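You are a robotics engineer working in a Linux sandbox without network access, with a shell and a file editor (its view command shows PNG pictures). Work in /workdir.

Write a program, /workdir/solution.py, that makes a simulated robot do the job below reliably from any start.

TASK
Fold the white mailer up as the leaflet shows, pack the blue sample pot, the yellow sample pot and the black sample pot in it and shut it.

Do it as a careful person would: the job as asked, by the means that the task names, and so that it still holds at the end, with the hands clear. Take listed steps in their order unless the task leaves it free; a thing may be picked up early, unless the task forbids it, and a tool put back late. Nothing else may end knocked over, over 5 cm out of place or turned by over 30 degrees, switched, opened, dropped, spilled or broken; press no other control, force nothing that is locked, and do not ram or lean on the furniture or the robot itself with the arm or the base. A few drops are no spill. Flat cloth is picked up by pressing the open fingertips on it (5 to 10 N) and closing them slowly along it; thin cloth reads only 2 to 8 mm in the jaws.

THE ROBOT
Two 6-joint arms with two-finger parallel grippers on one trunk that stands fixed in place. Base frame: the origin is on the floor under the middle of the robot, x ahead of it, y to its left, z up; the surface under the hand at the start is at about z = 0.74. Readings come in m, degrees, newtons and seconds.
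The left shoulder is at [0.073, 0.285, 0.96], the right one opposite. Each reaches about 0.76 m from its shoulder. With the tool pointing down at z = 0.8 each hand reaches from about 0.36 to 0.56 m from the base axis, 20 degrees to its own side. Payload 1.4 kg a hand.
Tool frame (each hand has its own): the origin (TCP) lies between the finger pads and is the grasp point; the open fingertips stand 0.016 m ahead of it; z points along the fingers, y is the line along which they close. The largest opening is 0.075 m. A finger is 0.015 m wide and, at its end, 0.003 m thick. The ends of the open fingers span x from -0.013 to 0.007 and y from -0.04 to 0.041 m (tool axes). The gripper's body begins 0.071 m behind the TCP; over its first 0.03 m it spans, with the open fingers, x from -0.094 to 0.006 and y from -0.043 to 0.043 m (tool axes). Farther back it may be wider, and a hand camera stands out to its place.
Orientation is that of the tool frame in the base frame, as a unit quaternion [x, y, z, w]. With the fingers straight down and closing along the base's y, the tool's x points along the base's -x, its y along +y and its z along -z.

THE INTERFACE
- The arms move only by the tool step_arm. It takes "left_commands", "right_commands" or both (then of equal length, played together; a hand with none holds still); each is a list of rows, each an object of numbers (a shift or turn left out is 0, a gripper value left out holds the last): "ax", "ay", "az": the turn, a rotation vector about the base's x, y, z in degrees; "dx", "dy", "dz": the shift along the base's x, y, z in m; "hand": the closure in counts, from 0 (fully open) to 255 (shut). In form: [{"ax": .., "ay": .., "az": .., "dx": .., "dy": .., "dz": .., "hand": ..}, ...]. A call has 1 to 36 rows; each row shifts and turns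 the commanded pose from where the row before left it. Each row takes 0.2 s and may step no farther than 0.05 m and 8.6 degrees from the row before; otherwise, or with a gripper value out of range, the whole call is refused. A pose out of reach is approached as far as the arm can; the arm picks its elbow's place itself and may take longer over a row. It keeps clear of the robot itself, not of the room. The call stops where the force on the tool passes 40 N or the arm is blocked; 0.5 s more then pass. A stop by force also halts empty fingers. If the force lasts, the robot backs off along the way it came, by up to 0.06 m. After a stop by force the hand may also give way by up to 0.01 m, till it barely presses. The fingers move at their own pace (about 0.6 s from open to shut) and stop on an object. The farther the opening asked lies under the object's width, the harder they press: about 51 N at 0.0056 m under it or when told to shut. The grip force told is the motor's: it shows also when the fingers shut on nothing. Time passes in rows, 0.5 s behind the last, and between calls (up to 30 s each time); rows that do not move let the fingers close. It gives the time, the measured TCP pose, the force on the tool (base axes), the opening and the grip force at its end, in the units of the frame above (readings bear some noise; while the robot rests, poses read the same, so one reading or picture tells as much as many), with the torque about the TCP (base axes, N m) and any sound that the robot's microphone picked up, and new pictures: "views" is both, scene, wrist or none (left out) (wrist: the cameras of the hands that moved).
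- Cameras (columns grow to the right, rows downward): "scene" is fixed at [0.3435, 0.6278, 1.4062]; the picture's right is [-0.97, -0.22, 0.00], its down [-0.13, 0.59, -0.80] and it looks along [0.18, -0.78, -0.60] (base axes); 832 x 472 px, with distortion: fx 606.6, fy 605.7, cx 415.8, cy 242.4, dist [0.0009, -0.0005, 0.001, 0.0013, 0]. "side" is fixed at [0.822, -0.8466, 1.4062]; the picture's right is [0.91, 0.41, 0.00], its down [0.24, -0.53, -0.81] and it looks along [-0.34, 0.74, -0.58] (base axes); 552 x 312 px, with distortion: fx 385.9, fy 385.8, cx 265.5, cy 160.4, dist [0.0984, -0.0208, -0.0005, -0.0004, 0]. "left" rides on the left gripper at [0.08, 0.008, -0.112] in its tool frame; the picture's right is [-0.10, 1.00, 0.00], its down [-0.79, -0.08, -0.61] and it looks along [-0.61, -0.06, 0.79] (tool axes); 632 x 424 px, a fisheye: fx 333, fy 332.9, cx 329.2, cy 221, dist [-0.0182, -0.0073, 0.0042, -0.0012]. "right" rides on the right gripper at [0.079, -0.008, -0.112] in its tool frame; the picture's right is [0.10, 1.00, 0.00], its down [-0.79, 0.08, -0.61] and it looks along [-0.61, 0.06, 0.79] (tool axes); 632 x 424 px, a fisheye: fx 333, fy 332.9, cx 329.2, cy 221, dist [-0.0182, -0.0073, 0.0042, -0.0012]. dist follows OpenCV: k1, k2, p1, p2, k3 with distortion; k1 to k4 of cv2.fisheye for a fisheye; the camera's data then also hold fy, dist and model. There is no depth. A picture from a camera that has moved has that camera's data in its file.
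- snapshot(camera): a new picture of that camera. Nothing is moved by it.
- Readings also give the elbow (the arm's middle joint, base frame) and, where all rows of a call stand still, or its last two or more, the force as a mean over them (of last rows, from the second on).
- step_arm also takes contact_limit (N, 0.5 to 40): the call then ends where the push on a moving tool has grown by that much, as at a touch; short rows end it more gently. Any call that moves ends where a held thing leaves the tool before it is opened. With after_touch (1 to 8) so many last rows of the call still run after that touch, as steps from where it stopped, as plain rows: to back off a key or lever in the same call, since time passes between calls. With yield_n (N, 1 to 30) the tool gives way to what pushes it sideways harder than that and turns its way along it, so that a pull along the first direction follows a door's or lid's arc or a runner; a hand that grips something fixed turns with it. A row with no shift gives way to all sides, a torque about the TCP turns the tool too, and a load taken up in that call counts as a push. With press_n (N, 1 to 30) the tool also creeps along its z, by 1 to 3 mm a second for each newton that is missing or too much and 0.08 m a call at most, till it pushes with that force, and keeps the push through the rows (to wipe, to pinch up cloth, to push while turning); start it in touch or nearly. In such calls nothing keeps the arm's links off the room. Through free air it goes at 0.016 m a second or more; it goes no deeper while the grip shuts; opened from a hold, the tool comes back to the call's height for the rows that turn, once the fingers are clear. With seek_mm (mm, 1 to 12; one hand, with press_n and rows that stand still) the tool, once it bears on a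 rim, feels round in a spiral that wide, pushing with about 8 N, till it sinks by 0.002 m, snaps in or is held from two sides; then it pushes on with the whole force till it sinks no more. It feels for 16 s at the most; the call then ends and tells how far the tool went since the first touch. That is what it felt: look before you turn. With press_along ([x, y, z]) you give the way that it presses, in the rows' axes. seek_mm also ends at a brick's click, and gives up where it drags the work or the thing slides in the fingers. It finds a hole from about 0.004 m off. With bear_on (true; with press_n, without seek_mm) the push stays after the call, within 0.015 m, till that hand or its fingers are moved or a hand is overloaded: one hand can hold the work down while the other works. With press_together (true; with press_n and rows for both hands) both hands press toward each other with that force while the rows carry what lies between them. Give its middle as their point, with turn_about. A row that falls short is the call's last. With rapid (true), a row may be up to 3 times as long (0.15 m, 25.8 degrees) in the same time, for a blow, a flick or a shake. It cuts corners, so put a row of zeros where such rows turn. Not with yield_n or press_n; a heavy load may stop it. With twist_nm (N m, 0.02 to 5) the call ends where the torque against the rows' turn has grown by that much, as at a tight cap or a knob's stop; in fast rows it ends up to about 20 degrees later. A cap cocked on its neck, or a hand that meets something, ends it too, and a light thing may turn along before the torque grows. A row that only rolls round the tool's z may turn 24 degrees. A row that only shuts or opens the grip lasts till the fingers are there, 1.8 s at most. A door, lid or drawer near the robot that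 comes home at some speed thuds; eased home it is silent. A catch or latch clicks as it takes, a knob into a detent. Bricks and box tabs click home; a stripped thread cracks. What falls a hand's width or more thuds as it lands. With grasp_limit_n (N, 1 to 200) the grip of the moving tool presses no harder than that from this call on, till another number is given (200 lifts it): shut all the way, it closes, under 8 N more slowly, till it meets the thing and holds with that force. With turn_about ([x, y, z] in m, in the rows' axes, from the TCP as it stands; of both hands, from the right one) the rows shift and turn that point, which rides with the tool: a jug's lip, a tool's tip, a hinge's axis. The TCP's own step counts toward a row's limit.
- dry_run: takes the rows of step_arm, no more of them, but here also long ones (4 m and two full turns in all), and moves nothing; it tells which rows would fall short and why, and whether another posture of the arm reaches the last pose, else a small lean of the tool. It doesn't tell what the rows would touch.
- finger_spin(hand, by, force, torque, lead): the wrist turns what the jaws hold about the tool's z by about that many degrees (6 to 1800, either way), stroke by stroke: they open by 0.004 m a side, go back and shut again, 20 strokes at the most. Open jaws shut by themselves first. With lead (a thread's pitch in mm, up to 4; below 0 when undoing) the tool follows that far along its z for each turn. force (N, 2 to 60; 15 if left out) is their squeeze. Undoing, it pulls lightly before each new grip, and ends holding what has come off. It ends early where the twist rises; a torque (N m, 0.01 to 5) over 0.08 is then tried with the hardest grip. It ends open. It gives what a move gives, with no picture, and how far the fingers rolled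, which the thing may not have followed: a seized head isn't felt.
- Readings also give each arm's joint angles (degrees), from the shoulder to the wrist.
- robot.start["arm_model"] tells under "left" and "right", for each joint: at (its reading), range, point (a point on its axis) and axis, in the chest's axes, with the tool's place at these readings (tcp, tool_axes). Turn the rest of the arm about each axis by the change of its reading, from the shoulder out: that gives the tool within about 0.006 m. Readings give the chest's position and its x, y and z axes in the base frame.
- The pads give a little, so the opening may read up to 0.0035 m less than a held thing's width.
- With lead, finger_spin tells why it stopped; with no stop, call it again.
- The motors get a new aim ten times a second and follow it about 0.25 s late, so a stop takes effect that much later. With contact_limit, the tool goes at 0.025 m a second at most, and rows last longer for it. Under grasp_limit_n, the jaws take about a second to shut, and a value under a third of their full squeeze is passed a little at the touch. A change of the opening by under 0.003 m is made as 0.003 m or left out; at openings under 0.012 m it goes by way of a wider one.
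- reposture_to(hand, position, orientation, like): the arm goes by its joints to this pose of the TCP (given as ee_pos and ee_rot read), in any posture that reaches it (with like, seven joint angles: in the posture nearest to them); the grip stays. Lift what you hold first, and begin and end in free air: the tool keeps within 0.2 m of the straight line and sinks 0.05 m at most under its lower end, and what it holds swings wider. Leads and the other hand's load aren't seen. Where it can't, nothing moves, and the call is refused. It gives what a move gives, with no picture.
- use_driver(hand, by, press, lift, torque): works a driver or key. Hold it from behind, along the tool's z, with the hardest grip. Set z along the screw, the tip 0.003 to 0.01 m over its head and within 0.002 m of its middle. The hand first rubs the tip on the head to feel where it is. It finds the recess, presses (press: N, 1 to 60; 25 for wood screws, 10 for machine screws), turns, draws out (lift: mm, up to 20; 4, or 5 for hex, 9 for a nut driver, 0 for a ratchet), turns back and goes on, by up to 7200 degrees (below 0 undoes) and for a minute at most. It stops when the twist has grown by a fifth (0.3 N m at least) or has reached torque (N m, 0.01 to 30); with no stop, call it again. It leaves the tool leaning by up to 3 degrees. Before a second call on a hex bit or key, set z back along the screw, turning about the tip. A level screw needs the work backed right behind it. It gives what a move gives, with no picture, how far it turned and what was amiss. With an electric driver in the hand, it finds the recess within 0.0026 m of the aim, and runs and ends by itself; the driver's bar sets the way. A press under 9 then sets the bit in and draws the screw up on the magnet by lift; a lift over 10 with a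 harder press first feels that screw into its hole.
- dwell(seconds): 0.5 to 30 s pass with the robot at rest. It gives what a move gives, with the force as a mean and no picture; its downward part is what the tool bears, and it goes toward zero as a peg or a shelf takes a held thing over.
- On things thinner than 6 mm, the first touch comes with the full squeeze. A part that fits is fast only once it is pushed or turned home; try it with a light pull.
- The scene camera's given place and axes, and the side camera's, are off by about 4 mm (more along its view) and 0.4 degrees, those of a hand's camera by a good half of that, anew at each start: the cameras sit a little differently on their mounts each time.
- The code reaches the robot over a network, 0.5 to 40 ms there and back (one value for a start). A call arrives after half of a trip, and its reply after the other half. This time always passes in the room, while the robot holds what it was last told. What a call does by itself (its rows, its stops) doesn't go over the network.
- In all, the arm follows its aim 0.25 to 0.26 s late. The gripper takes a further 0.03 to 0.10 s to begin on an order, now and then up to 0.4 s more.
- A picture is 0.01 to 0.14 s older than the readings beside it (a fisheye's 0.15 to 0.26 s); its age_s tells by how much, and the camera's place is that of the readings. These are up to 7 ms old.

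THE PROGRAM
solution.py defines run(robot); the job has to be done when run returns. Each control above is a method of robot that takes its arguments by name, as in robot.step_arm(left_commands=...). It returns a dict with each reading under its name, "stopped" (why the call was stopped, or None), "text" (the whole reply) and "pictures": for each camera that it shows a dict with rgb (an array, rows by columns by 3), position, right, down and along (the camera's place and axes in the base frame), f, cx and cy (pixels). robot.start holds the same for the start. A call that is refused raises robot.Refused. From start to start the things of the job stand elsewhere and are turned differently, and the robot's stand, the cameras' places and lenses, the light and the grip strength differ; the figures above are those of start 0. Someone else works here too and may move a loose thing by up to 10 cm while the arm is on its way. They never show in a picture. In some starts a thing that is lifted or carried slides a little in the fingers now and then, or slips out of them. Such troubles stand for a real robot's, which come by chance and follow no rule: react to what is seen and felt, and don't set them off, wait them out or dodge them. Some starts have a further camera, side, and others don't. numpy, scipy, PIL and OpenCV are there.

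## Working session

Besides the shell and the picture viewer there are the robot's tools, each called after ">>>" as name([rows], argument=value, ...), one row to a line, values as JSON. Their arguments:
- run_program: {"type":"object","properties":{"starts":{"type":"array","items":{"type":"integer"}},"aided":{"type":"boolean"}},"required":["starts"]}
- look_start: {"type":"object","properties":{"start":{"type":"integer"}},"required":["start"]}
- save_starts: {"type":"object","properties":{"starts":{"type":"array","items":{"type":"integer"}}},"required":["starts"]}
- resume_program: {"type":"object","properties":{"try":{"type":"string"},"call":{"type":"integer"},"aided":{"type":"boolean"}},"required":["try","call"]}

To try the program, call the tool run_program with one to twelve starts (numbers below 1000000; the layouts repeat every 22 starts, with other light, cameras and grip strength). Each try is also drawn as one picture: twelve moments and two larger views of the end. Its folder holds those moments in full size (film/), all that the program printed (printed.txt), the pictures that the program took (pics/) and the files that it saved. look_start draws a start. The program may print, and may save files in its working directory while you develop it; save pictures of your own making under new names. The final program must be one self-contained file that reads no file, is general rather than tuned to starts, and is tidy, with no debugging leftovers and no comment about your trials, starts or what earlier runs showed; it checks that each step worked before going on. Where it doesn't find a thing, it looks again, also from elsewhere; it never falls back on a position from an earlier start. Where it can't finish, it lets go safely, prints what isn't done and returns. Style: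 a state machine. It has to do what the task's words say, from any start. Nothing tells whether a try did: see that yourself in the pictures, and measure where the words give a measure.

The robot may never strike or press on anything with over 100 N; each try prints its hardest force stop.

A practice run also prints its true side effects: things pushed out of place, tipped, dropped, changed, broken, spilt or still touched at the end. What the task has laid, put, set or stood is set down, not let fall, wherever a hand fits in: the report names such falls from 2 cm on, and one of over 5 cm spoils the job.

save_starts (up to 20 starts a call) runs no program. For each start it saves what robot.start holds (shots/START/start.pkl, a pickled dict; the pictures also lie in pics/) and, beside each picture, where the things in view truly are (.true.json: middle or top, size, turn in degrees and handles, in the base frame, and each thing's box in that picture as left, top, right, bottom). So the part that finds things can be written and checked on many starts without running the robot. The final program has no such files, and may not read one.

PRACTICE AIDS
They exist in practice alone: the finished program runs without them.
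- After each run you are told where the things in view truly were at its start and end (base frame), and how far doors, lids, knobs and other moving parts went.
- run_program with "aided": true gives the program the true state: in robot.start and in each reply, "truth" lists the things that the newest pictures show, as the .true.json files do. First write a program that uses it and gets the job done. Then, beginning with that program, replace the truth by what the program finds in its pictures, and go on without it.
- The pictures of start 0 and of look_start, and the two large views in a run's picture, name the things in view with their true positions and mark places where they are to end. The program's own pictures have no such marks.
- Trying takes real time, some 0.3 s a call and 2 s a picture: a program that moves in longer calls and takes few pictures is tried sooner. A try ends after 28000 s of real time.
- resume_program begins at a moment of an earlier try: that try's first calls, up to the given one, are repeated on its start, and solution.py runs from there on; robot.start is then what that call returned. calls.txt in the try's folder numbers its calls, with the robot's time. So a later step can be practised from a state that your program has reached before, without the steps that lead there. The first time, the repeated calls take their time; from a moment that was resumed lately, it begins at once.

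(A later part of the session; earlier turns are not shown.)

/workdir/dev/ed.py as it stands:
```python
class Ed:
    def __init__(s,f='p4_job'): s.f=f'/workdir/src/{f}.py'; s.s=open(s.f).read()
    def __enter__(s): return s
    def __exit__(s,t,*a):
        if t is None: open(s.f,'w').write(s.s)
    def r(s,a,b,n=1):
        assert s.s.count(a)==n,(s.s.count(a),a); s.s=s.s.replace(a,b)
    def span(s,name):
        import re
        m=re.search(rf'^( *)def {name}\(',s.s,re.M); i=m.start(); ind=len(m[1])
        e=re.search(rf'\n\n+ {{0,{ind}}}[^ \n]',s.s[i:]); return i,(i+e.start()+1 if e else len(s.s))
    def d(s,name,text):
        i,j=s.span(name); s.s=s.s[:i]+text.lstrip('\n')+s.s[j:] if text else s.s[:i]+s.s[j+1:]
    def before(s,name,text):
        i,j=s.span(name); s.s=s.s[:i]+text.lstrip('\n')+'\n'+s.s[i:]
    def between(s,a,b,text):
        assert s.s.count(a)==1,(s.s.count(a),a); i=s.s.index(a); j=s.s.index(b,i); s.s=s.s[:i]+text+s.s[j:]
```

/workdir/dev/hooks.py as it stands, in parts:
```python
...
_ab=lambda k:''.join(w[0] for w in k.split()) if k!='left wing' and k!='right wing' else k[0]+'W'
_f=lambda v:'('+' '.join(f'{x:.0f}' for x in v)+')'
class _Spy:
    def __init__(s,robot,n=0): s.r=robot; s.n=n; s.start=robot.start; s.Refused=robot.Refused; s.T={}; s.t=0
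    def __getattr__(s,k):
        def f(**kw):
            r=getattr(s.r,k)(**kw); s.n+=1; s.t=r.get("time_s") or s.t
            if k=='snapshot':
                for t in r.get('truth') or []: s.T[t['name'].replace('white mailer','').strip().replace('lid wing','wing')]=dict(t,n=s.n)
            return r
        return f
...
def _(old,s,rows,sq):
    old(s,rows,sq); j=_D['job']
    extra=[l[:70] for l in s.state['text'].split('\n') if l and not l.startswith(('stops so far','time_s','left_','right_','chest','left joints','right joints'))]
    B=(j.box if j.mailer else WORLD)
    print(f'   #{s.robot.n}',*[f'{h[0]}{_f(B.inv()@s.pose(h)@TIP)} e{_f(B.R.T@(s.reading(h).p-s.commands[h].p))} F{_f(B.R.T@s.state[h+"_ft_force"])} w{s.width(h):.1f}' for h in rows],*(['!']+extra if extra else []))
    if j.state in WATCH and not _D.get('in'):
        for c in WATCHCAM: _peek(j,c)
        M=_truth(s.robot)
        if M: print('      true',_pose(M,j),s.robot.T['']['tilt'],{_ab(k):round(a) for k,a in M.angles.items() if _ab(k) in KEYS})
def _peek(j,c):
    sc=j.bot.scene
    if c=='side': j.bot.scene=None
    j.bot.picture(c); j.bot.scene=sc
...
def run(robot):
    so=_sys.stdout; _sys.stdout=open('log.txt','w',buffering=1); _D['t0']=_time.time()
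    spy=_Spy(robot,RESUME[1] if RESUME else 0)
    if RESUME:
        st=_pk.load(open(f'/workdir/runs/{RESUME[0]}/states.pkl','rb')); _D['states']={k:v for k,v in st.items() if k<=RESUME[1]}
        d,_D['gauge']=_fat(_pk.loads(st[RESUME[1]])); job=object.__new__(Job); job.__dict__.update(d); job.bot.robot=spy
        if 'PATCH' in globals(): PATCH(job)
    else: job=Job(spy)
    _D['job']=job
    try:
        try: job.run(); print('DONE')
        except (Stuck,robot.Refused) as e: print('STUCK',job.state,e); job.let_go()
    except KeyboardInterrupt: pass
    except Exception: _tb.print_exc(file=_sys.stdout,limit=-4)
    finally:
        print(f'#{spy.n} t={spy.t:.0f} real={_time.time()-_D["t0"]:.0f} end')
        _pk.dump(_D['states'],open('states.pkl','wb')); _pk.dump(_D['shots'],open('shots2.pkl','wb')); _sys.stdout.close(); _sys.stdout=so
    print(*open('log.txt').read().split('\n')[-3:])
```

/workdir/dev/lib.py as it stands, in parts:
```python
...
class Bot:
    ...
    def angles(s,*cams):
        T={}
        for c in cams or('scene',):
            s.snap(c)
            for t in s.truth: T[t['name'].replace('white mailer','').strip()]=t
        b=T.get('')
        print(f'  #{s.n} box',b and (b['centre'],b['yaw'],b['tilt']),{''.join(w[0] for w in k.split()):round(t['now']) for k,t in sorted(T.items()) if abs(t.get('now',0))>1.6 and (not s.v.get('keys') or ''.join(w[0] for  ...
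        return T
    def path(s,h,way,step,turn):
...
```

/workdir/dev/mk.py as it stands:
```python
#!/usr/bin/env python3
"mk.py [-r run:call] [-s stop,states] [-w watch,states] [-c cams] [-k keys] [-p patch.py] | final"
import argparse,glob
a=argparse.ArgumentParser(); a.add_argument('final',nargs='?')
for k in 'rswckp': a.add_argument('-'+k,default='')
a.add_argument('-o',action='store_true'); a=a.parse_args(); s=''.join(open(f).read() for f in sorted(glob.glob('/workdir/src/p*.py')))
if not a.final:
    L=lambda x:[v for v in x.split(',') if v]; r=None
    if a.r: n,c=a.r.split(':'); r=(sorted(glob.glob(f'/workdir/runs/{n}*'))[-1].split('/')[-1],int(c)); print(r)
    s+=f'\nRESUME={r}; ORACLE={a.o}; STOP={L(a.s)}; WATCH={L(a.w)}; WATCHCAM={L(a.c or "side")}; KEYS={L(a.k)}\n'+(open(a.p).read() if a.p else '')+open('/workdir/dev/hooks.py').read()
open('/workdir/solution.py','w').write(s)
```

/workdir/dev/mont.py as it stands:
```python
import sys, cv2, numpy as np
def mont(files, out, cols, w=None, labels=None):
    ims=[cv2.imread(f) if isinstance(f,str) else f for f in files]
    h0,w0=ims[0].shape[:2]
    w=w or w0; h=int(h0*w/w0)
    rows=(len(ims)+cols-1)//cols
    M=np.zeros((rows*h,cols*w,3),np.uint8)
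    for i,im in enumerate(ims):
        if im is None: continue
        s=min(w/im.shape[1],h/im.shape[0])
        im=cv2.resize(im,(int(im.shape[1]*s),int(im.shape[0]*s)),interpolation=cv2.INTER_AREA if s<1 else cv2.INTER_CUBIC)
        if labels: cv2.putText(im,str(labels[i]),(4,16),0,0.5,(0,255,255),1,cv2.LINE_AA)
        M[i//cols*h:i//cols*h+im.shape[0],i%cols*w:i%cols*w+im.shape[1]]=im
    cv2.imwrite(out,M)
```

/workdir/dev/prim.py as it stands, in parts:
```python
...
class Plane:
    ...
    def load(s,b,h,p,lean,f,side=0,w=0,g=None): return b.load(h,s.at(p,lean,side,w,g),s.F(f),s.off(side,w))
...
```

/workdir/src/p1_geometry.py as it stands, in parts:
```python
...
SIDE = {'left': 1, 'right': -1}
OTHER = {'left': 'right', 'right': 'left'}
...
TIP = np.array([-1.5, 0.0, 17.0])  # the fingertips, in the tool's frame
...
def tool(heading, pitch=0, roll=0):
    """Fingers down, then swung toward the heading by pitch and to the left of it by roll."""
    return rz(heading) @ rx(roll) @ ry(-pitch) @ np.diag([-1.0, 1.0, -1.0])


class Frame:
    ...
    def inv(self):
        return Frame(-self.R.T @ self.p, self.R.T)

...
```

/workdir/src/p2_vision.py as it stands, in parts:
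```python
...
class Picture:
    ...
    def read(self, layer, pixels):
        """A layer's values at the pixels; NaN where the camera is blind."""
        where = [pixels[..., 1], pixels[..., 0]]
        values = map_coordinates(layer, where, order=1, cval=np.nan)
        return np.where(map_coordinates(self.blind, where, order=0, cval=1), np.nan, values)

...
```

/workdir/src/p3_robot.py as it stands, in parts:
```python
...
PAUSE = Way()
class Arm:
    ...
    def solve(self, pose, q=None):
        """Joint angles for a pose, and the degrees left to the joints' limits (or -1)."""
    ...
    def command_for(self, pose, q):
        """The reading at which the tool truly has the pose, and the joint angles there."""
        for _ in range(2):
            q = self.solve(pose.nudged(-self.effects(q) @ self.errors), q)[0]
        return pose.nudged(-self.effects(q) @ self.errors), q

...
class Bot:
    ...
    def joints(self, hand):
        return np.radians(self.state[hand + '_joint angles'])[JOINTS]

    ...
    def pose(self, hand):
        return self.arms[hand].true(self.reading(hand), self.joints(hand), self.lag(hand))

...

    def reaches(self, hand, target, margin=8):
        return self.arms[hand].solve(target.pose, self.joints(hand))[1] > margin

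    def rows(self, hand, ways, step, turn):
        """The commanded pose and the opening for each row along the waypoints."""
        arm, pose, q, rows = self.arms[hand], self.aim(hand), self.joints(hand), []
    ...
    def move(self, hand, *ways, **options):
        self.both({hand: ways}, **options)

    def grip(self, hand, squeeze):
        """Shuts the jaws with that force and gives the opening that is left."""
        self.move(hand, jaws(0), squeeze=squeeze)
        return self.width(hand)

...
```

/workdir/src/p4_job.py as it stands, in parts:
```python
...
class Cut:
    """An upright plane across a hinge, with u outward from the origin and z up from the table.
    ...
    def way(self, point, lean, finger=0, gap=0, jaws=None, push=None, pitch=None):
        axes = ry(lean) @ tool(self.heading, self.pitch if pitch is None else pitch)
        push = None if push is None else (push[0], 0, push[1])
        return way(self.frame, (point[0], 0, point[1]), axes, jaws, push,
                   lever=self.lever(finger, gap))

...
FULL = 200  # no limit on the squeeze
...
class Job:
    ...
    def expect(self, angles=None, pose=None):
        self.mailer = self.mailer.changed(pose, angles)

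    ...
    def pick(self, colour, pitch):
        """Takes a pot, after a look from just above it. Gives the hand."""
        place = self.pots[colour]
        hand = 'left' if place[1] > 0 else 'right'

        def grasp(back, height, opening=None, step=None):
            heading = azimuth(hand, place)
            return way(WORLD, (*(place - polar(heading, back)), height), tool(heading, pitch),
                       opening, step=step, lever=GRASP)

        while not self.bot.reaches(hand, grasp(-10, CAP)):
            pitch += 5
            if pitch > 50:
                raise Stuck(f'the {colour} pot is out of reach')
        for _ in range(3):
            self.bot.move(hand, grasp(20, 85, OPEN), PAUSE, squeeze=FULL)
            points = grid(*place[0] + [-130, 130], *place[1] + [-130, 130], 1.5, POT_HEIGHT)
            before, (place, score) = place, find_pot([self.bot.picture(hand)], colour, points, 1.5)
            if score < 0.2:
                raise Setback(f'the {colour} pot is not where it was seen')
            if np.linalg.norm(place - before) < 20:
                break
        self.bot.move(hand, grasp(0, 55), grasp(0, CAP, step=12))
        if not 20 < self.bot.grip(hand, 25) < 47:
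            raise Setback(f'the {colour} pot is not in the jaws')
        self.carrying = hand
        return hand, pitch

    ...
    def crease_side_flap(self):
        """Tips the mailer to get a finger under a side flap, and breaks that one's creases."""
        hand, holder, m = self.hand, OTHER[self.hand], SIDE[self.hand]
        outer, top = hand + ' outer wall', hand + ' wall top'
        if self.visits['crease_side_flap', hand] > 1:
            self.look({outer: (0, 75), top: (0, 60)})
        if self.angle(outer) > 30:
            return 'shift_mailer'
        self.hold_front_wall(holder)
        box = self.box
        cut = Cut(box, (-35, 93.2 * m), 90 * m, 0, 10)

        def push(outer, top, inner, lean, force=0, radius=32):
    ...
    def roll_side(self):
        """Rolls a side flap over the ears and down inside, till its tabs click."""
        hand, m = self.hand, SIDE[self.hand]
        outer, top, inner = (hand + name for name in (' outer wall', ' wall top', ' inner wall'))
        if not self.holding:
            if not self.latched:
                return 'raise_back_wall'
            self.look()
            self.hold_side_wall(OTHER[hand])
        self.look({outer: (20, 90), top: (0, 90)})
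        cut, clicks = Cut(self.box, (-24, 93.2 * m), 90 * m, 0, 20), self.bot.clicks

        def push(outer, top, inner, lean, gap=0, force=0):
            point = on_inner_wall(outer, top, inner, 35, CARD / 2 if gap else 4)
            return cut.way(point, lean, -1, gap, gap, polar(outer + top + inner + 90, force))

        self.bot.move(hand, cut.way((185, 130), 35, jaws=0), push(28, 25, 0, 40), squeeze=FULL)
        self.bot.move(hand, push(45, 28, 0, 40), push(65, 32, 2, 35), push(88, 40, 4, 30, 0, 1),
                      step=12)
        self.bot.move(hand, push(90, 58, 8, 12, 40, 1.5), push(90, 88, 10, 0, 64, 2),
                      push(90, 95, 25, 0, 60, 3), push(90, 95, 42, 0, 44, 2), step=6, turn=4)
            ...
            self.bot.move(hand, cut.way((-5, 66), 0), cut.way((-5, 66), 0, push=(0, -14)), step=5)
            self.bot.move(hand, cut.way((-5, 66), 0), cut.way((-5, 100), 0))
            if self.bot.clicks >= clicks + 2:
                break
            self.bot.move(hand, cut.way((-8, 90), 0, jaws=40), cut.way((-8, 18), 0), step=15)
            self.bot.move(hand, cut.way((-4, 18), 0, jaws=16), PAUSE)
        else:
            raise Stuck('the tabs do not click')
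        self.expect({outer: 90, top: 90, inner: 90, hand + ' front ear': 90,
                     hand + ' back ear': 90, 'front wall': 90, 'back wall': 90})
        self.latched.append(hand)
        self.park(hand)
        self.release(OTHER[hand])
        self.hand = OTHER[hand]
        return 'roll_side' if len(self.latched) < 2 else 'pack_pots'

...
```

```bash
cd /workdir; cat > /tmp/e.py <<'E'
import sys; sys.path.insert(0,'/workdir/dev')
from ed import Ed
with Ed('p3_robot') as e:
    e.d('reaches','''
    def reaches(self, hand, target, margin=8):
        arm = self.arms[hand]
        return arm.solve(*arm.command_for(target.pose, self.joints(hand)))[1] > margin
''')
s=open('/workdir/dev/hooks.py').read()
s=s.replace("""f'{h[0]}{_f(B.inv()@s.pose(h)@TIP)} e""","""f'{h[0]}{_f(B.inv()@s.pose(h)@TIP)} o{_o(B.inv()@s.pose(h))} e""")
s=s.replace("class _Spy:","""def _o(P):
    "heading, pitch, roll as in tool()"
    R=P.R@np.diag([-1.,1,-1]); return '({:.0f} {:.0f} {:.1f})'.format(*(Rotation.from_matrix(R).as_euler('ZXY',degrees=True)[[0,2,1]]*[1,-1,1]))
class _Spy:""")
s=s.replace("for c in WATCHCAM: _peek(j,c)","for c in WATCHCAM: _peek(j,{'hand':j.hand,'other':OTHER[j.hand]}.get(c,c))")
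s=s.replace("""{_ab(k):round(a) for k,a in M.angles.items() if _ab(k) in KEYS})""","""*[f'{_ab(k)} {a:.0f}'+'?'*(s.robot.T.get(k,{'n':0})['n']<=s.robot.n-len(WATCHCAM)) for k,a in M.angles.items() if _ab(k) in KEYS or _ab(k) in [j.hand[0]+x[1:] for x in KEYS if x[0]=='h']])""")
s=s.replace("""    spy=_Spy(robot,RESUME[1] if RESUME else 0)
""","""    global RESUME
    if RESUME:
        def dist(r):
            q=_pk.loads(_pk.load(open(f'/workdir/runs/{r[0]}/states.pkl','rb'))[r[1]])[0]['bot']['d']['state']
            return sum(np.abs(np.subtract(q[k],robot.start[k])).sum() for k in ('left_joint angles','right_joint angles','time_s'))
        RESUME=min(RESUME,key=dist); print('resume',RESUME,round(dist(RESUME),1))
    spy=_Spy(robot,RESUME[1] if RESUME else 0)
""")
open('/workdir/dev/hooks.py','w').write(s)
s=open('/workdir/dev/mk.py').read()
s=s.replace("""n,c=a.r.split(':'); r=(sorted(glob.glob(f'/workdir/runs/{n}*'))[-1].split('/')[-1],int(c)); print(r)""","""r=[(sorted(glob.glob(f'/workdir/runs/{int(n.split("/")[0]):03d}_start{(n+"/*").split("/")[1]}'))[-1].split('/')[-1],int(c)) for n,c in (x.split(':') for x in L(a.r))]; print(r)""")
open('/workdir/dev/mk.py','w').write(s)
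with Ed() as e:
    e.between("        for _ in range(3):\n            self.bot.grip(hand, 4)","        self.expect({outer: 90, top: 90","""        return 'latch_side'

    def latch_side(self):
        hand, m = self.hand, SIDE[self.hand]
        outer, top, inner = (hand + name for name in (' outer wall', ' wall top', ' inner wall'))
        cut, clicks = Cut(self.box, (-24, 93.2 * m), 90 * m, 0, 20), self.bot.clicks
        for squeeze, press in ((9, 16), (14, 24)):
            self.bot.grip(hand, squeeze)
            self.bot.move(hand, cut.way((-3.4, 9), 0, push=(0, -press)), step=4)
            self.bot.move(hand, cut.way((-3.4, 12), 0))
            if self.bot.clicks >= clicks + 2:
                break
            self.bot.move(hand, cut.way((-3.4, 14), 0, jaws=14), PAUSE, cut.way((-3.4, 26), 0),
                          squeeze=FULL)
        self.bot.move(hand, cut.way((-3.4, 14), 0, jaws=26), PAUSE, cut.way((-3.4, 90), 0),
                      squeeze=FULL)
        self.bot.move(hand, cut.way((-5, 85), 0, jaws=0), PAUSE, cut.way((-5, 72), 0))
        self.bot.move(hand, cut.way((-5, 66), 0), cut.way((-5, 66), 0, push=(0, -14)), step=5)
        self.bot.move(hand, cut.way((-5, 66), 0), cut.way((-5, 100), 0))
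        raise KeyboardInterrupt
""")
    e.r("""outer, top, inner = (hand + name for name in (' outer wall', ' wall top', ' inner wall'))
        if not self.holding:""","""outer, top = hand + ' outer wall', hand + ' wall top'
        if not self.holding:""")
    e.r("""cut, clicks = Cut(self.box, (-24, 93.2 * m), 90 * m, 0, 20), self.bot.clicks

        def push""","""cut = Cut(self.box, (-24, 93.2 * m), 90 * m, 0, 20)

        def push""")
E
python3 /tmp/e.py; python3 dev/mk.py -o -r 81/1:395,81/6:330,81/4:298 -w roll_side,latch_side -c hand,other -k how,hwt,hiw
```

```text
[('081_start1', 395), ('081_start6', 330), ('081_start4', 298)]
```

>>> resume_program(try="081_start1", call=395, aided=true)

```text
start 1: the program ran to its end; ended at 764 s after 67 calls; force stops 1, the hardest at 40 N; side effects: sample box right side is still touched; sample box right inner is still touched; picture: runs/082_start1/film.png
truly, at the start (base frame, m): white mailer middle [0.452, 0.123, 0.741], turned -71.0 degrees; blue sample pot middle [0.558, 0.372, 0.752], turned -11.0 degrees; white mailer inside top [0.456, 0.125, 0.743], turned -71.0 degrees; yellow sample pot middle [0.564, -0.135, 0.752], turned 113.0 degrees; black sample pot middle [0.472, -0.194, 0.752], turned -176.0 degrees; white mailer left front ear middle [0.326, 0.203, 0.741], turned to -0.0 degrees (shut 90.0, open 0.0); white mailer left wall top middle [0.399, 0.274, 0.741], turned to 0.0 degrees (shut 90.0, open 0.0); white mailer left outer wall middle [0.41, 0.241, 0.741], turned to 0.0 degrees (shut 90.0, open 0.0); white mailer left inner wall middle [0.387, 0.306, 0.741], turned to 0.0 degrees (shut 90.0, open 0.0); white mailer front wall middle [0.365, 0.092, 0.741],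 turned to 0.0 degrees (shut 90.0, open 0.0); white mailer left back ear middle [0.499, 0.264, 0.741], turned to 0.0 degrees (shut 90.0, open 0.0); white mailer back wall middle [0.54, 0.154, 0.741], turned to -0.0 degrees (shut 90.0, open 0.0); white mailer right front ear middle [0.405, -0.018, 0.741], turned to -0.0 degrees (shut 90.0, open 0.0); white mailer left lid wing middle [0.592, 0.284, 0.741], turned to 0.0 degrees (shut 90.0, open 0.0); white mailer right outer wall middle [0.494, 0.005, 0.741], turned to 0.0 degrees (shut 90.0, open 0.0); white mailer lid middle [0.626, 0.185, 0.741], turned to -0.0 degrees (shut 90.0, open 0.0)
truly, at the end (base frame, m): white mailer middle [0.384, 0.022, 0.742], turned -89.0 degrees; blue sample pot middle [0.558, 0.372, 0.752], turned -11.0 degrees; white mailer inside top [0.388, 0.022, 0.743], turned -89.0 degrees; yellow sample pot middle [0.529, -0.421, 0.752], turned 80.0 degrees; black sample pot middle [0.455, -0.461, 0.752], turned 147.0 degrees; white mailer right inner wall middle [0.386, -0.065, 0.774], turned to 99.0 degrees (shut 90.0, open 0.0); white mailer right outer wall middle [0.386, -0.071, 0.773], turned to 89.8 degrees (shut 90.0, open 0.0); white mailer right back ear middle [0.42, -0.067, 0.772], turned to 89.6 degrees (shut 90.0, open 0.0); white mailer right wall top middle [0.386, -0.068, 0.805], turned to 81.3 degrees (shut 90.0, open 0.0); white mailer right front ear middle [0.352, -0.068, 0.772], turned to 89.6 degrees (shut 90.0, open 0.0); white mailer left wall top middle [0.382, 0.113, 0.805], turned to 85.3 degrees (shut 90.0, open 0.0); white mailer left front ear middle [0.348, 0.112, 0.772], turned to 89.5 degrees (shut 90.0, open 0.0); white mailer left inner wall middle [0.382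, 0.109, 0.774], turned to 94.0 degrees (shut 90.0, open 0.0); white mailer left outer wall middle [0.382, 0.116, 0.773], turned to 89.6 degrees (shut 90.0, open 0.0); white mailer left lid wing middle [0.444, 0.129, 0.866], turned to 1.0 degrees (shut 90.0, open 0.0); white mailer right lid wing middle [0.449, -0.082, 0.865], turned to 1.1 degrees (shut 90.0, open 0.0)
truly, parts that move: white mailer left front ear turns from 90 (shut) to 0 (open) degrees: -0 at the start, -17.6 to 151.2 on the way, 89.5 at the end; white mailer left wall top turns from 90 (shut) to 0 (open) degrees: 0 at the start, -0.1 to 98.4 on the way, 85.3 at the end; white mailer left outer wall turns from 90 (shut) to 0 (open) degrees: 0 at the start, -0.1 to 90.4 on the way, 89.6 at the end; white mailer left inner wall turns from 90 (shut) to 0 (open) degrees: 0 at the start, -0.1 to 109.7 on the way, 94 at the end; white mailer front wall turns from 90 (shut) to 0 (open) degrees: 0 at the start, -0.1 to 144.3 on the way, 89 at the end; white mailer left back ear turns from 90 (shut) to 0 (open) degrees: 0 at the start, 0 to 153.3 on the way, 90 at the end; white mailer back wall turns from 90 (shut) to 0 (open) degrees: -0 at the start, -0.3 to 89.7 on the way, 89.6 at the end; white mailer right front ear turns from 90 (shut) to 0 (open) degrees: -0 at the start, -17.6 to 146.6 on the way, 89.6 at the end
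      true [ 2.2 -1.   0.5] 0 low 90 lwt 85 liw 94 #462 t=764 real=120 end
```

>>> resume_program(try="081_start6", call=330, aided=true)

```text
start 6: the program ran to its end; ended at 591 s after 43 calls; force stops 0; side effects: sample box left back ear is still touched; picture: runs/083_start6/film.png
truly, at the start (base frame, m): white mailer middle [0.449, -0.068, 0.741], turned -14.0 degrees; blue sample pot middle [0.325, 0.289, 0.752], turned 78.0 degrees; white mailer inside top [0.45, -0.064, 0.743], turned -14.0 degrees; yellow sample pot middle [0.414, -0.277, 0.752], turned 77.0 degrees; black sample pot middle [0.347, -0.359, 0.752], turned -148.0 degrees; white mailer left inner wall middle [0.261, -0.02, 0.741], turned to 0.0 degrees (shut 90.0, open 0.0); white mailer left back ear middle [0.358, 0.05, 0.741], turned to 0.0 degrees (shut 90.0, open 0.0); white mailer left wall top middle [0.294, -0.029, 0.741], turned to 0.0 degrees (shut 90.0, open 0.0); white mailer left front ear middle [0.313, -0.128, 0.741], turned to -0.0 degrees (shut 90.0, open 0.0); white mailer left outer wall middle [0.328, -0.037, 0.741], turned to 0.0 degrees (shut 90.0, open 0.0); white mailer front wall middle [0.427, -0.158, 0.741], turned to 0.0 degrees (shut 90.0, open 0.0); white mailer left lid wing middle [0.392, 0.138, 0.741], turned to 0.0 degrees (shut 90.0, open 0.0); white mailer back wall middle [0.472, 0.023, 0.741], turned to -0.0 degrees (shut 90.0, open 0.0); white mailer right front ear middle [0.541, -0.185, 0.741], turned to -0.0 degrees (shut 90.0, open 0.0); white mailer lid middle [0.494, 0.111, 0.741], turned to -0.0 degrees (shut 90.0, open 0.0); white mailer right outer wall middle [0.57, -0.098, 0.741], turned to 0.0 degrees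 (shut 90.0, open 0.0)
truly, at the end (base frame, m): white mailer middle [0.358, 0.012, 0.742], turned -95.0 degrees; blue sample pot middle [0.529, 0.422, 0.752], turned 94.0 degrees; white mailer inside top [0.362, 0.012, 0.743], turned -95.0 degrees; yellow sample pot middle [0.527, -0.419, 0.752], turned 60.0 degrees; black sample pot middle [0.529, -0.504, 0.752], turned -158.0 degrees; white mailer left back ear middle [0.399, 0.096, 0.772], turned to 95.4 degrees (shut 90.0, open 0.0); white mailer left outer wall middle [0.367, 0.127, 0.764], turned to 45.8 degrees (shut 90.0, open 0.0); white mailer left front ear middle [0.33, 0.106, 0.773], turned to 86.3 degrees (shut 90.0, open 0.0); white mailer left wall top middle [0.369, 0.15, 0.79], turned to 21.3 degrees (shut 90.0, open 0.0); white mailer right wall top middle [0.351, -0.078, 0.805], turned to 80.3 degrees (shut 90.0, open 0.0); white mailer left inner wall middle [0.37, 0.163, 0.822], turned to 1.2 degrees (shut 90.0, open 0.0); white mailer right lid wing middle [0.411, -0.098, 0.865], turned to 1.2 degrees (shut 90.0, open 0.0); white mailer right inner wall middle [0.351, -0.074, 0.775], turned to 99.0 degrees (shut 90.0, open 0.0); white mailer right front ear middle [0.316, -0.075, 0.773], turned to 89.5 degrees (shut 90.0, open 0.0); white mailer right outer wall middle [0.35, -0.081, 0.773], turned to 89.6 degrees (shut 90.0, open 0.0); white mailer left lid wing middle [0.427, 0.112, 0.865], turned to 1.0 degrees (shut 90.0, open 0.0)
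truly, parts that move: white mailer left inner wall turns from 90 (shut) to 0 (open) degrees: 0 at the start, 0 to 13 on the way, 1.2 at the end; white mailer left back ear turns from 90 (shut) to 0 (open) degrees: 0 at the start, 0 to 153.6 on the way, 95.4 at the end; white mailer left wall top turns from 90 (shut) to 0 (open) degrees: 0 at the start, 0 to 49 on the way, 21.3 at the end; white mailer left front ear turns from 90 (shut) to 0 (open) degrees: -0 at the start, -25.7 to 147.6 on the way, 86.3 at the end; white mailer left outer wall turns from 90 (shut) to 0 (open) degrees: 0 at the start, 0 to 90.4 on the way, 45.8 at the end; white mailer front wall turns from 90 (shut) to 0 (open) degrees: 0 at the start, 0 to 147.3 on the way, 87 at the end; white mailer left lid wing turns from 90 (shut) to 0 (open) degrees: 0 at the start, 0 to 1.2 on the way, 1 at the end; white mailer back wall turns from 90 (shut) to 0 (open) degrees: -0 at the start, -0.3 to 89 on the way, 89 at the end
      true [ 0.9  1.1 -2.5] 0 row 90 rwt 80 riw 99 #373 t=591 real=96 end
```

```bash
cd /workdir; for d in $(ls -d runs/* | tail -2); do echo $d; cut -c1-150 $d/log.txt; done
```

```text
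runs/082_start1
resume ('081_start1', 395) 0.0
#395 t=0 real=0 == roll_side left
   #396 l(-95 144 181) o(-59 26 -0.3) e(-5 -1 -8) F(0 0 -1) w74.8 r(-83 -149 190) o(62 27 -0.1) e(-2 -0 -0) F(1 0 -0) w75.0
  #398 look (384 16 1) moved(-7 7 2) sup 0.70/2 err[-0.6 -2.1  0.2] fw 88/0 bw 92/0 lbe 92/0 rfe 82/90 rbe 84/0 rwt 92/81 riw 90/99
   #399 r(22 -90 29) o(0 41 -0.5) e(-3 -1 1) F(-3 -1 1) w35.0
      true [-0.6 -2.1  0.3] 0 low 39? lwt 17? liw 1
   #402 r(24 -88 30) o(0 42 -0.2) e(-1 1 2) F(-0 1 2) w8.8
      true [-0.6  0.9  0.4] 0 low 39? lwt 17? liw 1
   #405 r(22 -88 28) o(1 41 -0.2) e(32 22 38) F(-2 1 16) w8.8
      true [-0.6  0.9  0.4] 0 low 39? lwt 17? liw 1
   #408 l(-86 147 185) o(-61 27 -0.1) e(-2 -1 -5) F(1 -2 -0) w74.8
  #411 look (383 18 1) moved(-1 2 0) sup 0.57/3 err[ 0.2 -1.   0.2] lbe 91/0 low 39/39 lwt 18/17 rbe 84/90 rwt 92/80 riw 90/100
   #412 l(-26 178 60) o(-1 20 -40.3) e(-2 0 -2) F(0 1 3) w0.0
      true [ 0.2 -1.   0.3] 0 low 39 lwt 17 liw 1
   #415 l(-31 76 91) o(-0 19 -29.6) e(-5 6 -6) F(-1 3 2) w0.0
      true [ 0.2 -1.   0.3] 0 low 90 lwt 28 liw 4
   #418 l(-29 82 37) o(-1 19 -0.5) e(1 -12 4) F(-0 -1 4) w44.2
      true [ 0.2 -1.   0.3] 0 low 89 lwt 98 liw 38
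   #421 l(-28 76 3) o(-1 19 -1.7) e(3 -9 2) F(1 -1 2) w37.2
      true [ 0.2 -1.   0.3] 0 low 89 lwt 98 liw 57
   #424 l(-27 85 8) o(0 19 -0.4) e(-3 -3 -9) F(-0 0 -0) w16.4 ! stopped in row 5 (left hand): the held thing left the tool; the comman
      true [ 4.2 -1.1  0.3] 1 low 90 lwt 70 liw 106
   #427 l(-25 88 16) o(0 20 -0.2) e(-1 0 -2) F(1 -1 -1) w16.4 r(24 -89 27) o(1 42 0.2) e(33 23 38) F(-2 -1 17) w8.8
      true [ 1.2 -1.   0.5] 0 low 90 lwt 70 liw 106
#429 t=741 real=64 == latch_side left
   #430 l(-26 88 15) o(-0 20 -0.0) e(-1 0 -2) F(0 0 -1) w10.6
      true [ 1.2 -1.   0.6] 0 low 90 lwt 69 liw 109
   #433 l(-28 89 1) o(0 19 -0.3) e(36 -25 27) F(-1 1 16) w10.5
      true [ 1.2 -1.   0.6] 0 low 90 lwt 69 liw 110
   #436 l(-26 88 6) o(-0 20 -0.3) e(-2 -1 -6) F(5 -4 -3) w9.5
      true [ 2.2 -1.   0.4] 1 low 90 lwt 71 liw 109
   #439 l(-26 90 22) o(-0 20 -0.4) e(-2 0 -3) F(-0 0 -3) w13.9
      true [ 2.2 -1.   0.4] 0 low 90 lwt 74 liw 105
   #442 l(-26 90 22) o(-0 20 -0.4) e(-2 -0 -4) F(-1 -0 -1) w9.1
      true [ 2.2 -1.   0.4] 0 low 90 lwt 76 liw 104
   #445 l(-31 91 -4) o(-0 18 0.9) e(53 -36 41) F(-2 1 26) w9.2 ! heard: click, click
      true [ 2.2 -1.   0.4] 0 low 90 lwt 84 liw 97
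   #448 l(-24 89 5) o(0 19 0.1) e(0 -0 -7) F(0 -1 -2) w9.0
      true [ 2.2 -1.   0.4] 1 low 90 lwt 84 liw 97
   #451 l(-24 88 86) o(-0 20 0.2) e(-0 -1 -3) F(1 0 -2) w26.0
      true [ 2.2 -1.   0.5] 0 low 90 lwt 83 liw 96
   #454 l(-22 87 73) o(-0 20 -0.2) e(1 -1 1) F(-2 2 2) w0.0
      true [ 2.2 -1.   0.5] 0 low 90 lwt 83 liw 96
   #457 l(-24 86 64) o(-0 20 -0.3) e(32 -22 32) F(-1 1 16) w0.0
      true [ 2.2 -1.   0.5] 0 low 90 lwt 86 liw 94
   #460 l(-24 88 96) o(-0 20 -0.0) e(0 -0 -3) F(1 0 -2) w0.0
      true [ 2.2 -1.   0.5] 0 low 90 lwt 85 liw 94
#462 t=764 real=120 end
runs/083_start6
resume ('081_start6', 330) 0.0
#330 t=0 real=0 == roll_side right
   #331 r(-86 -150 192) o(60 28 0.2) e(-2 -3 2) F(-1 -0 -1) w74.9
  #334 look (358 8 -2) moved(3 2 -2) sup 0.63/3 err[-0.1  0.  -0.5] rfe 87/0 row 43/0 rwt 13/0
   #335 r(-22 -179 67) o(0 21 40.1) e(1 -1 5) F(-0 -2 2) w0.0
      true [-0.1  0.  -0.4] 0 row 44 rwt 17 riw 1
   #338 r(-26 -75 99) o(-0 20 29.6) e(-1 -5 1) F(-1 -2 -1) w0.0
      true [-1.1  1.  -0.7] 0 row 90 rwt 26 riw 4
   #341 r(-22 -82 50) o(0 20 0.7) e(7 14 17) F(2 4 6) w44.2
      true [-2.1  1.9 -2.5] 0 row 84 rwt 70 riw 54
   #344 r(-21 -77 12) o(-0 20 1.3) e(8 9 10) F(1 2 2) w37.3
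      true [-2.1  0.9 -1.9] 0 row 89 rwt 98 riw 56
   #347 r(-21 -85 18) o(-1 20 1.0) e(3 3 -0) F(-1 -0 2) w16.5 ! stopped in row 5 (right hand): the held thing left the tool; the comma
      true [ 2.8  3.2 -2.8] 2 row 89 rwt 73 riw 99
   #350 l(26 86 27) o(3 43 -0.2) e(41 -23 39) F(-5 1 16) w2.0 r(-24 -87 17) o(-0 20 -0.0) e(-0 0 -1) F(-1 2 -0) w16.5
      true [-0.2  3.  -2.5] 0 row 90 rwt 70 riw 107
#352 t=578 real=56 == latch_side right
   #353 r(-24 -87 18) o(-0 20 0.2) e(0 1 -0) F(-0 -0 1) w10.6
      true [-0.2  3.  -2.5] 0 row 90 rwt 69 riw 110
   #356 r(-26 -88 5) o(-1 20 0.2) e(33 29 30) F(1 0 8) w8.9 ! right hand out of reach, approached as far as the arm can: row 12 (row heard: click, cli
      true [-0.2  3.  -2.5] 0 row 90 rwt 81 riw 100
   #359 r(-24 -89 10) o(-1 20 0.3) e(0 1 -2) F(2 1 -8) w8.9
      true [ 0.9  1.1 -2. ] 1 row 90 rwt 80 riw 100
   #362 r(-17 -81 101) o(0 22 1.5) e(7 7 10) F(0 -0 -2) w25.7
      true [ 0.9  1.1 -2.5] 0 row 90 rwt 80 riw 99
   #365 r(-14 -79 88) o(0 22 1.9) e(10 9 15) F(-1 -1 1) w0.0
      true [ 0.9  1.1 -2.5] 0 row 90 rwt 80 riw 99
   #368 r(-26 -90 66) o(0 19 -0.9) e(27 21 32) F(1 -0 10) w0.0
      true [ 0.9  1.1 -2.5] 0 row 90 rwt 80 riw 99
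   #371 r(-15 -80 110) o(0 22 1.4) e(8 7 9) F(1 1 -1) w0.0
      true [ 0.9  1.1 -2.5] 0 row 90 rwt 80 riw 99
#373 t=591 real=96 end
```

```bash
cd /workdir; ls runs/083_start6; grep -n -i 'reach' runs/083_start6/calls.txt runs/081_start9/calls.txt | head; grep -rh -o 'out of reach.*' runs/0[0-7]*/printed.txt | cut -c1-420 | sort | uniq | head -12; python3 - <<'E'
import pickle
st=pickle.load(open('/workdir/runs/083_start6/states.pkl','rb'))
q=pickle.loads(st[352])[0]['bot']['d']['state']; print(q['right_joint angles'], q['right_ee_pos'])
s=pickle.load(open('/workdir/shots/6/start.pkl','rb')); print(s['arm_model']['right']['range'])
E
```

```text
calls.txt
film
film.png
log.txt
pics
printed.txt
shots2.pkl
solution.py
states.pkl
[42.7, 26.2, 0.0, 122.7, 16.4, 103.0, 44.3] [0.3195, -0.0711, 0.775]
[[-148.0, 173.0], [-88.0, 118.0], [0.0, 0.0], [2.0, 175.0], [-88.0, 88.0], [2.0, 178.0], [-118.0, 118.0]]
```

```bash
cd /workdir; grep -rh -o 'out of reach.*' runs/0[0-7]*/*.txt | cut -c1-520 | sort | uniq | head -12; tail -25 runs/083_start6/calls.txt | cut -c1-200
```

```text
out of reach' in s.r['text']: print(extra); raise Halt('reach')
out of reach, approached as far as the arm can: row 1 (row 1: joint 4 at its end (1 is at the shoul
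out of reach, approached as far as the arm can: row 1 (row 1: the arm can't take that pose from this posture; short by 0.0 m and 4.0 degrees)
out of reach, approached as far as the arm can: row 1 (row 1: the arm can't take that pose from this posture; short by 0.0 m and 4.0 degrees)"]
out of reach, approached as far as the arm can: row 1 (row 1: the arm would meet the other arm; short by 0.014 m and 6.0 degrees)
out of reach, approached as far as the arm can: row 1 (row 1: the arm would meet the other arm; short by 0.014 m and 6.0 degrees)']
out of reach, approached as far as the arm can: row 1 (row 1: the arm would meet the other arm; short by 0.015 m and 3.0 degrees)
out of reach, approached as far as the arm can: row 1 (row 1: the arm would meet the other arm; short by 0.015 m and 3.0 degrees)']
out of reach, approached as far as the arm can: row 14 (row 14: joint 4 at its end (1 is 
out of reach, approached as far as the arm can: row 14 (row 14: joint 4 at its end (1 is at the shoulder); short by 0.009 m and 3.0 degrees)']
out of reach, approached as far as the arm can: row 15 (row 15: the arm would meet the robot's body; short by 0.006 m and 0.0 degrees)
out of reach, approached as far as the arm can: row 15 (row 15: the arm would meet the robot's body; short by 0.006 m and 0.0 degrees)"]
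349 576.4 s snapshot
350 578.0 s step_arm
351 578.0 s snapshot
352 578.0 s snapshot
353 579.2 s step_arm
354 579.2 s snapshot
355 579.2 s snapshot
356 582.2 s step_arm
357 582.2 s snapshot
358 582.3 s snapshot
359 583.3 s step_arm
360 583.3 s snapshot
361 583.3 s snapshot
362 584.9 s step_arm
363 584.9 s snapshot
364 585.0 s snapshot
365 586.2 s step_arm
366 586.2 s snapshot
367 586.2 s snapshot
368 589.2 s step_arm
369 589.2 s snapshot
370 589.3 s snapshot
371 590.7 s step_arm
372 590.7 s snapshot
373 590.7 s snapshot
```

```bash
cd /workdir; python3 dev/sv.py 81/4 159-160 210-211 300-301 452-453 550-551 593-594 -c 3 -w 560
```

```text
['159 left', '160 right', '210 left', '211 right', '300 left', '301 right', '452 left', '453 right', '551 left', '593 left', '594 right']
```

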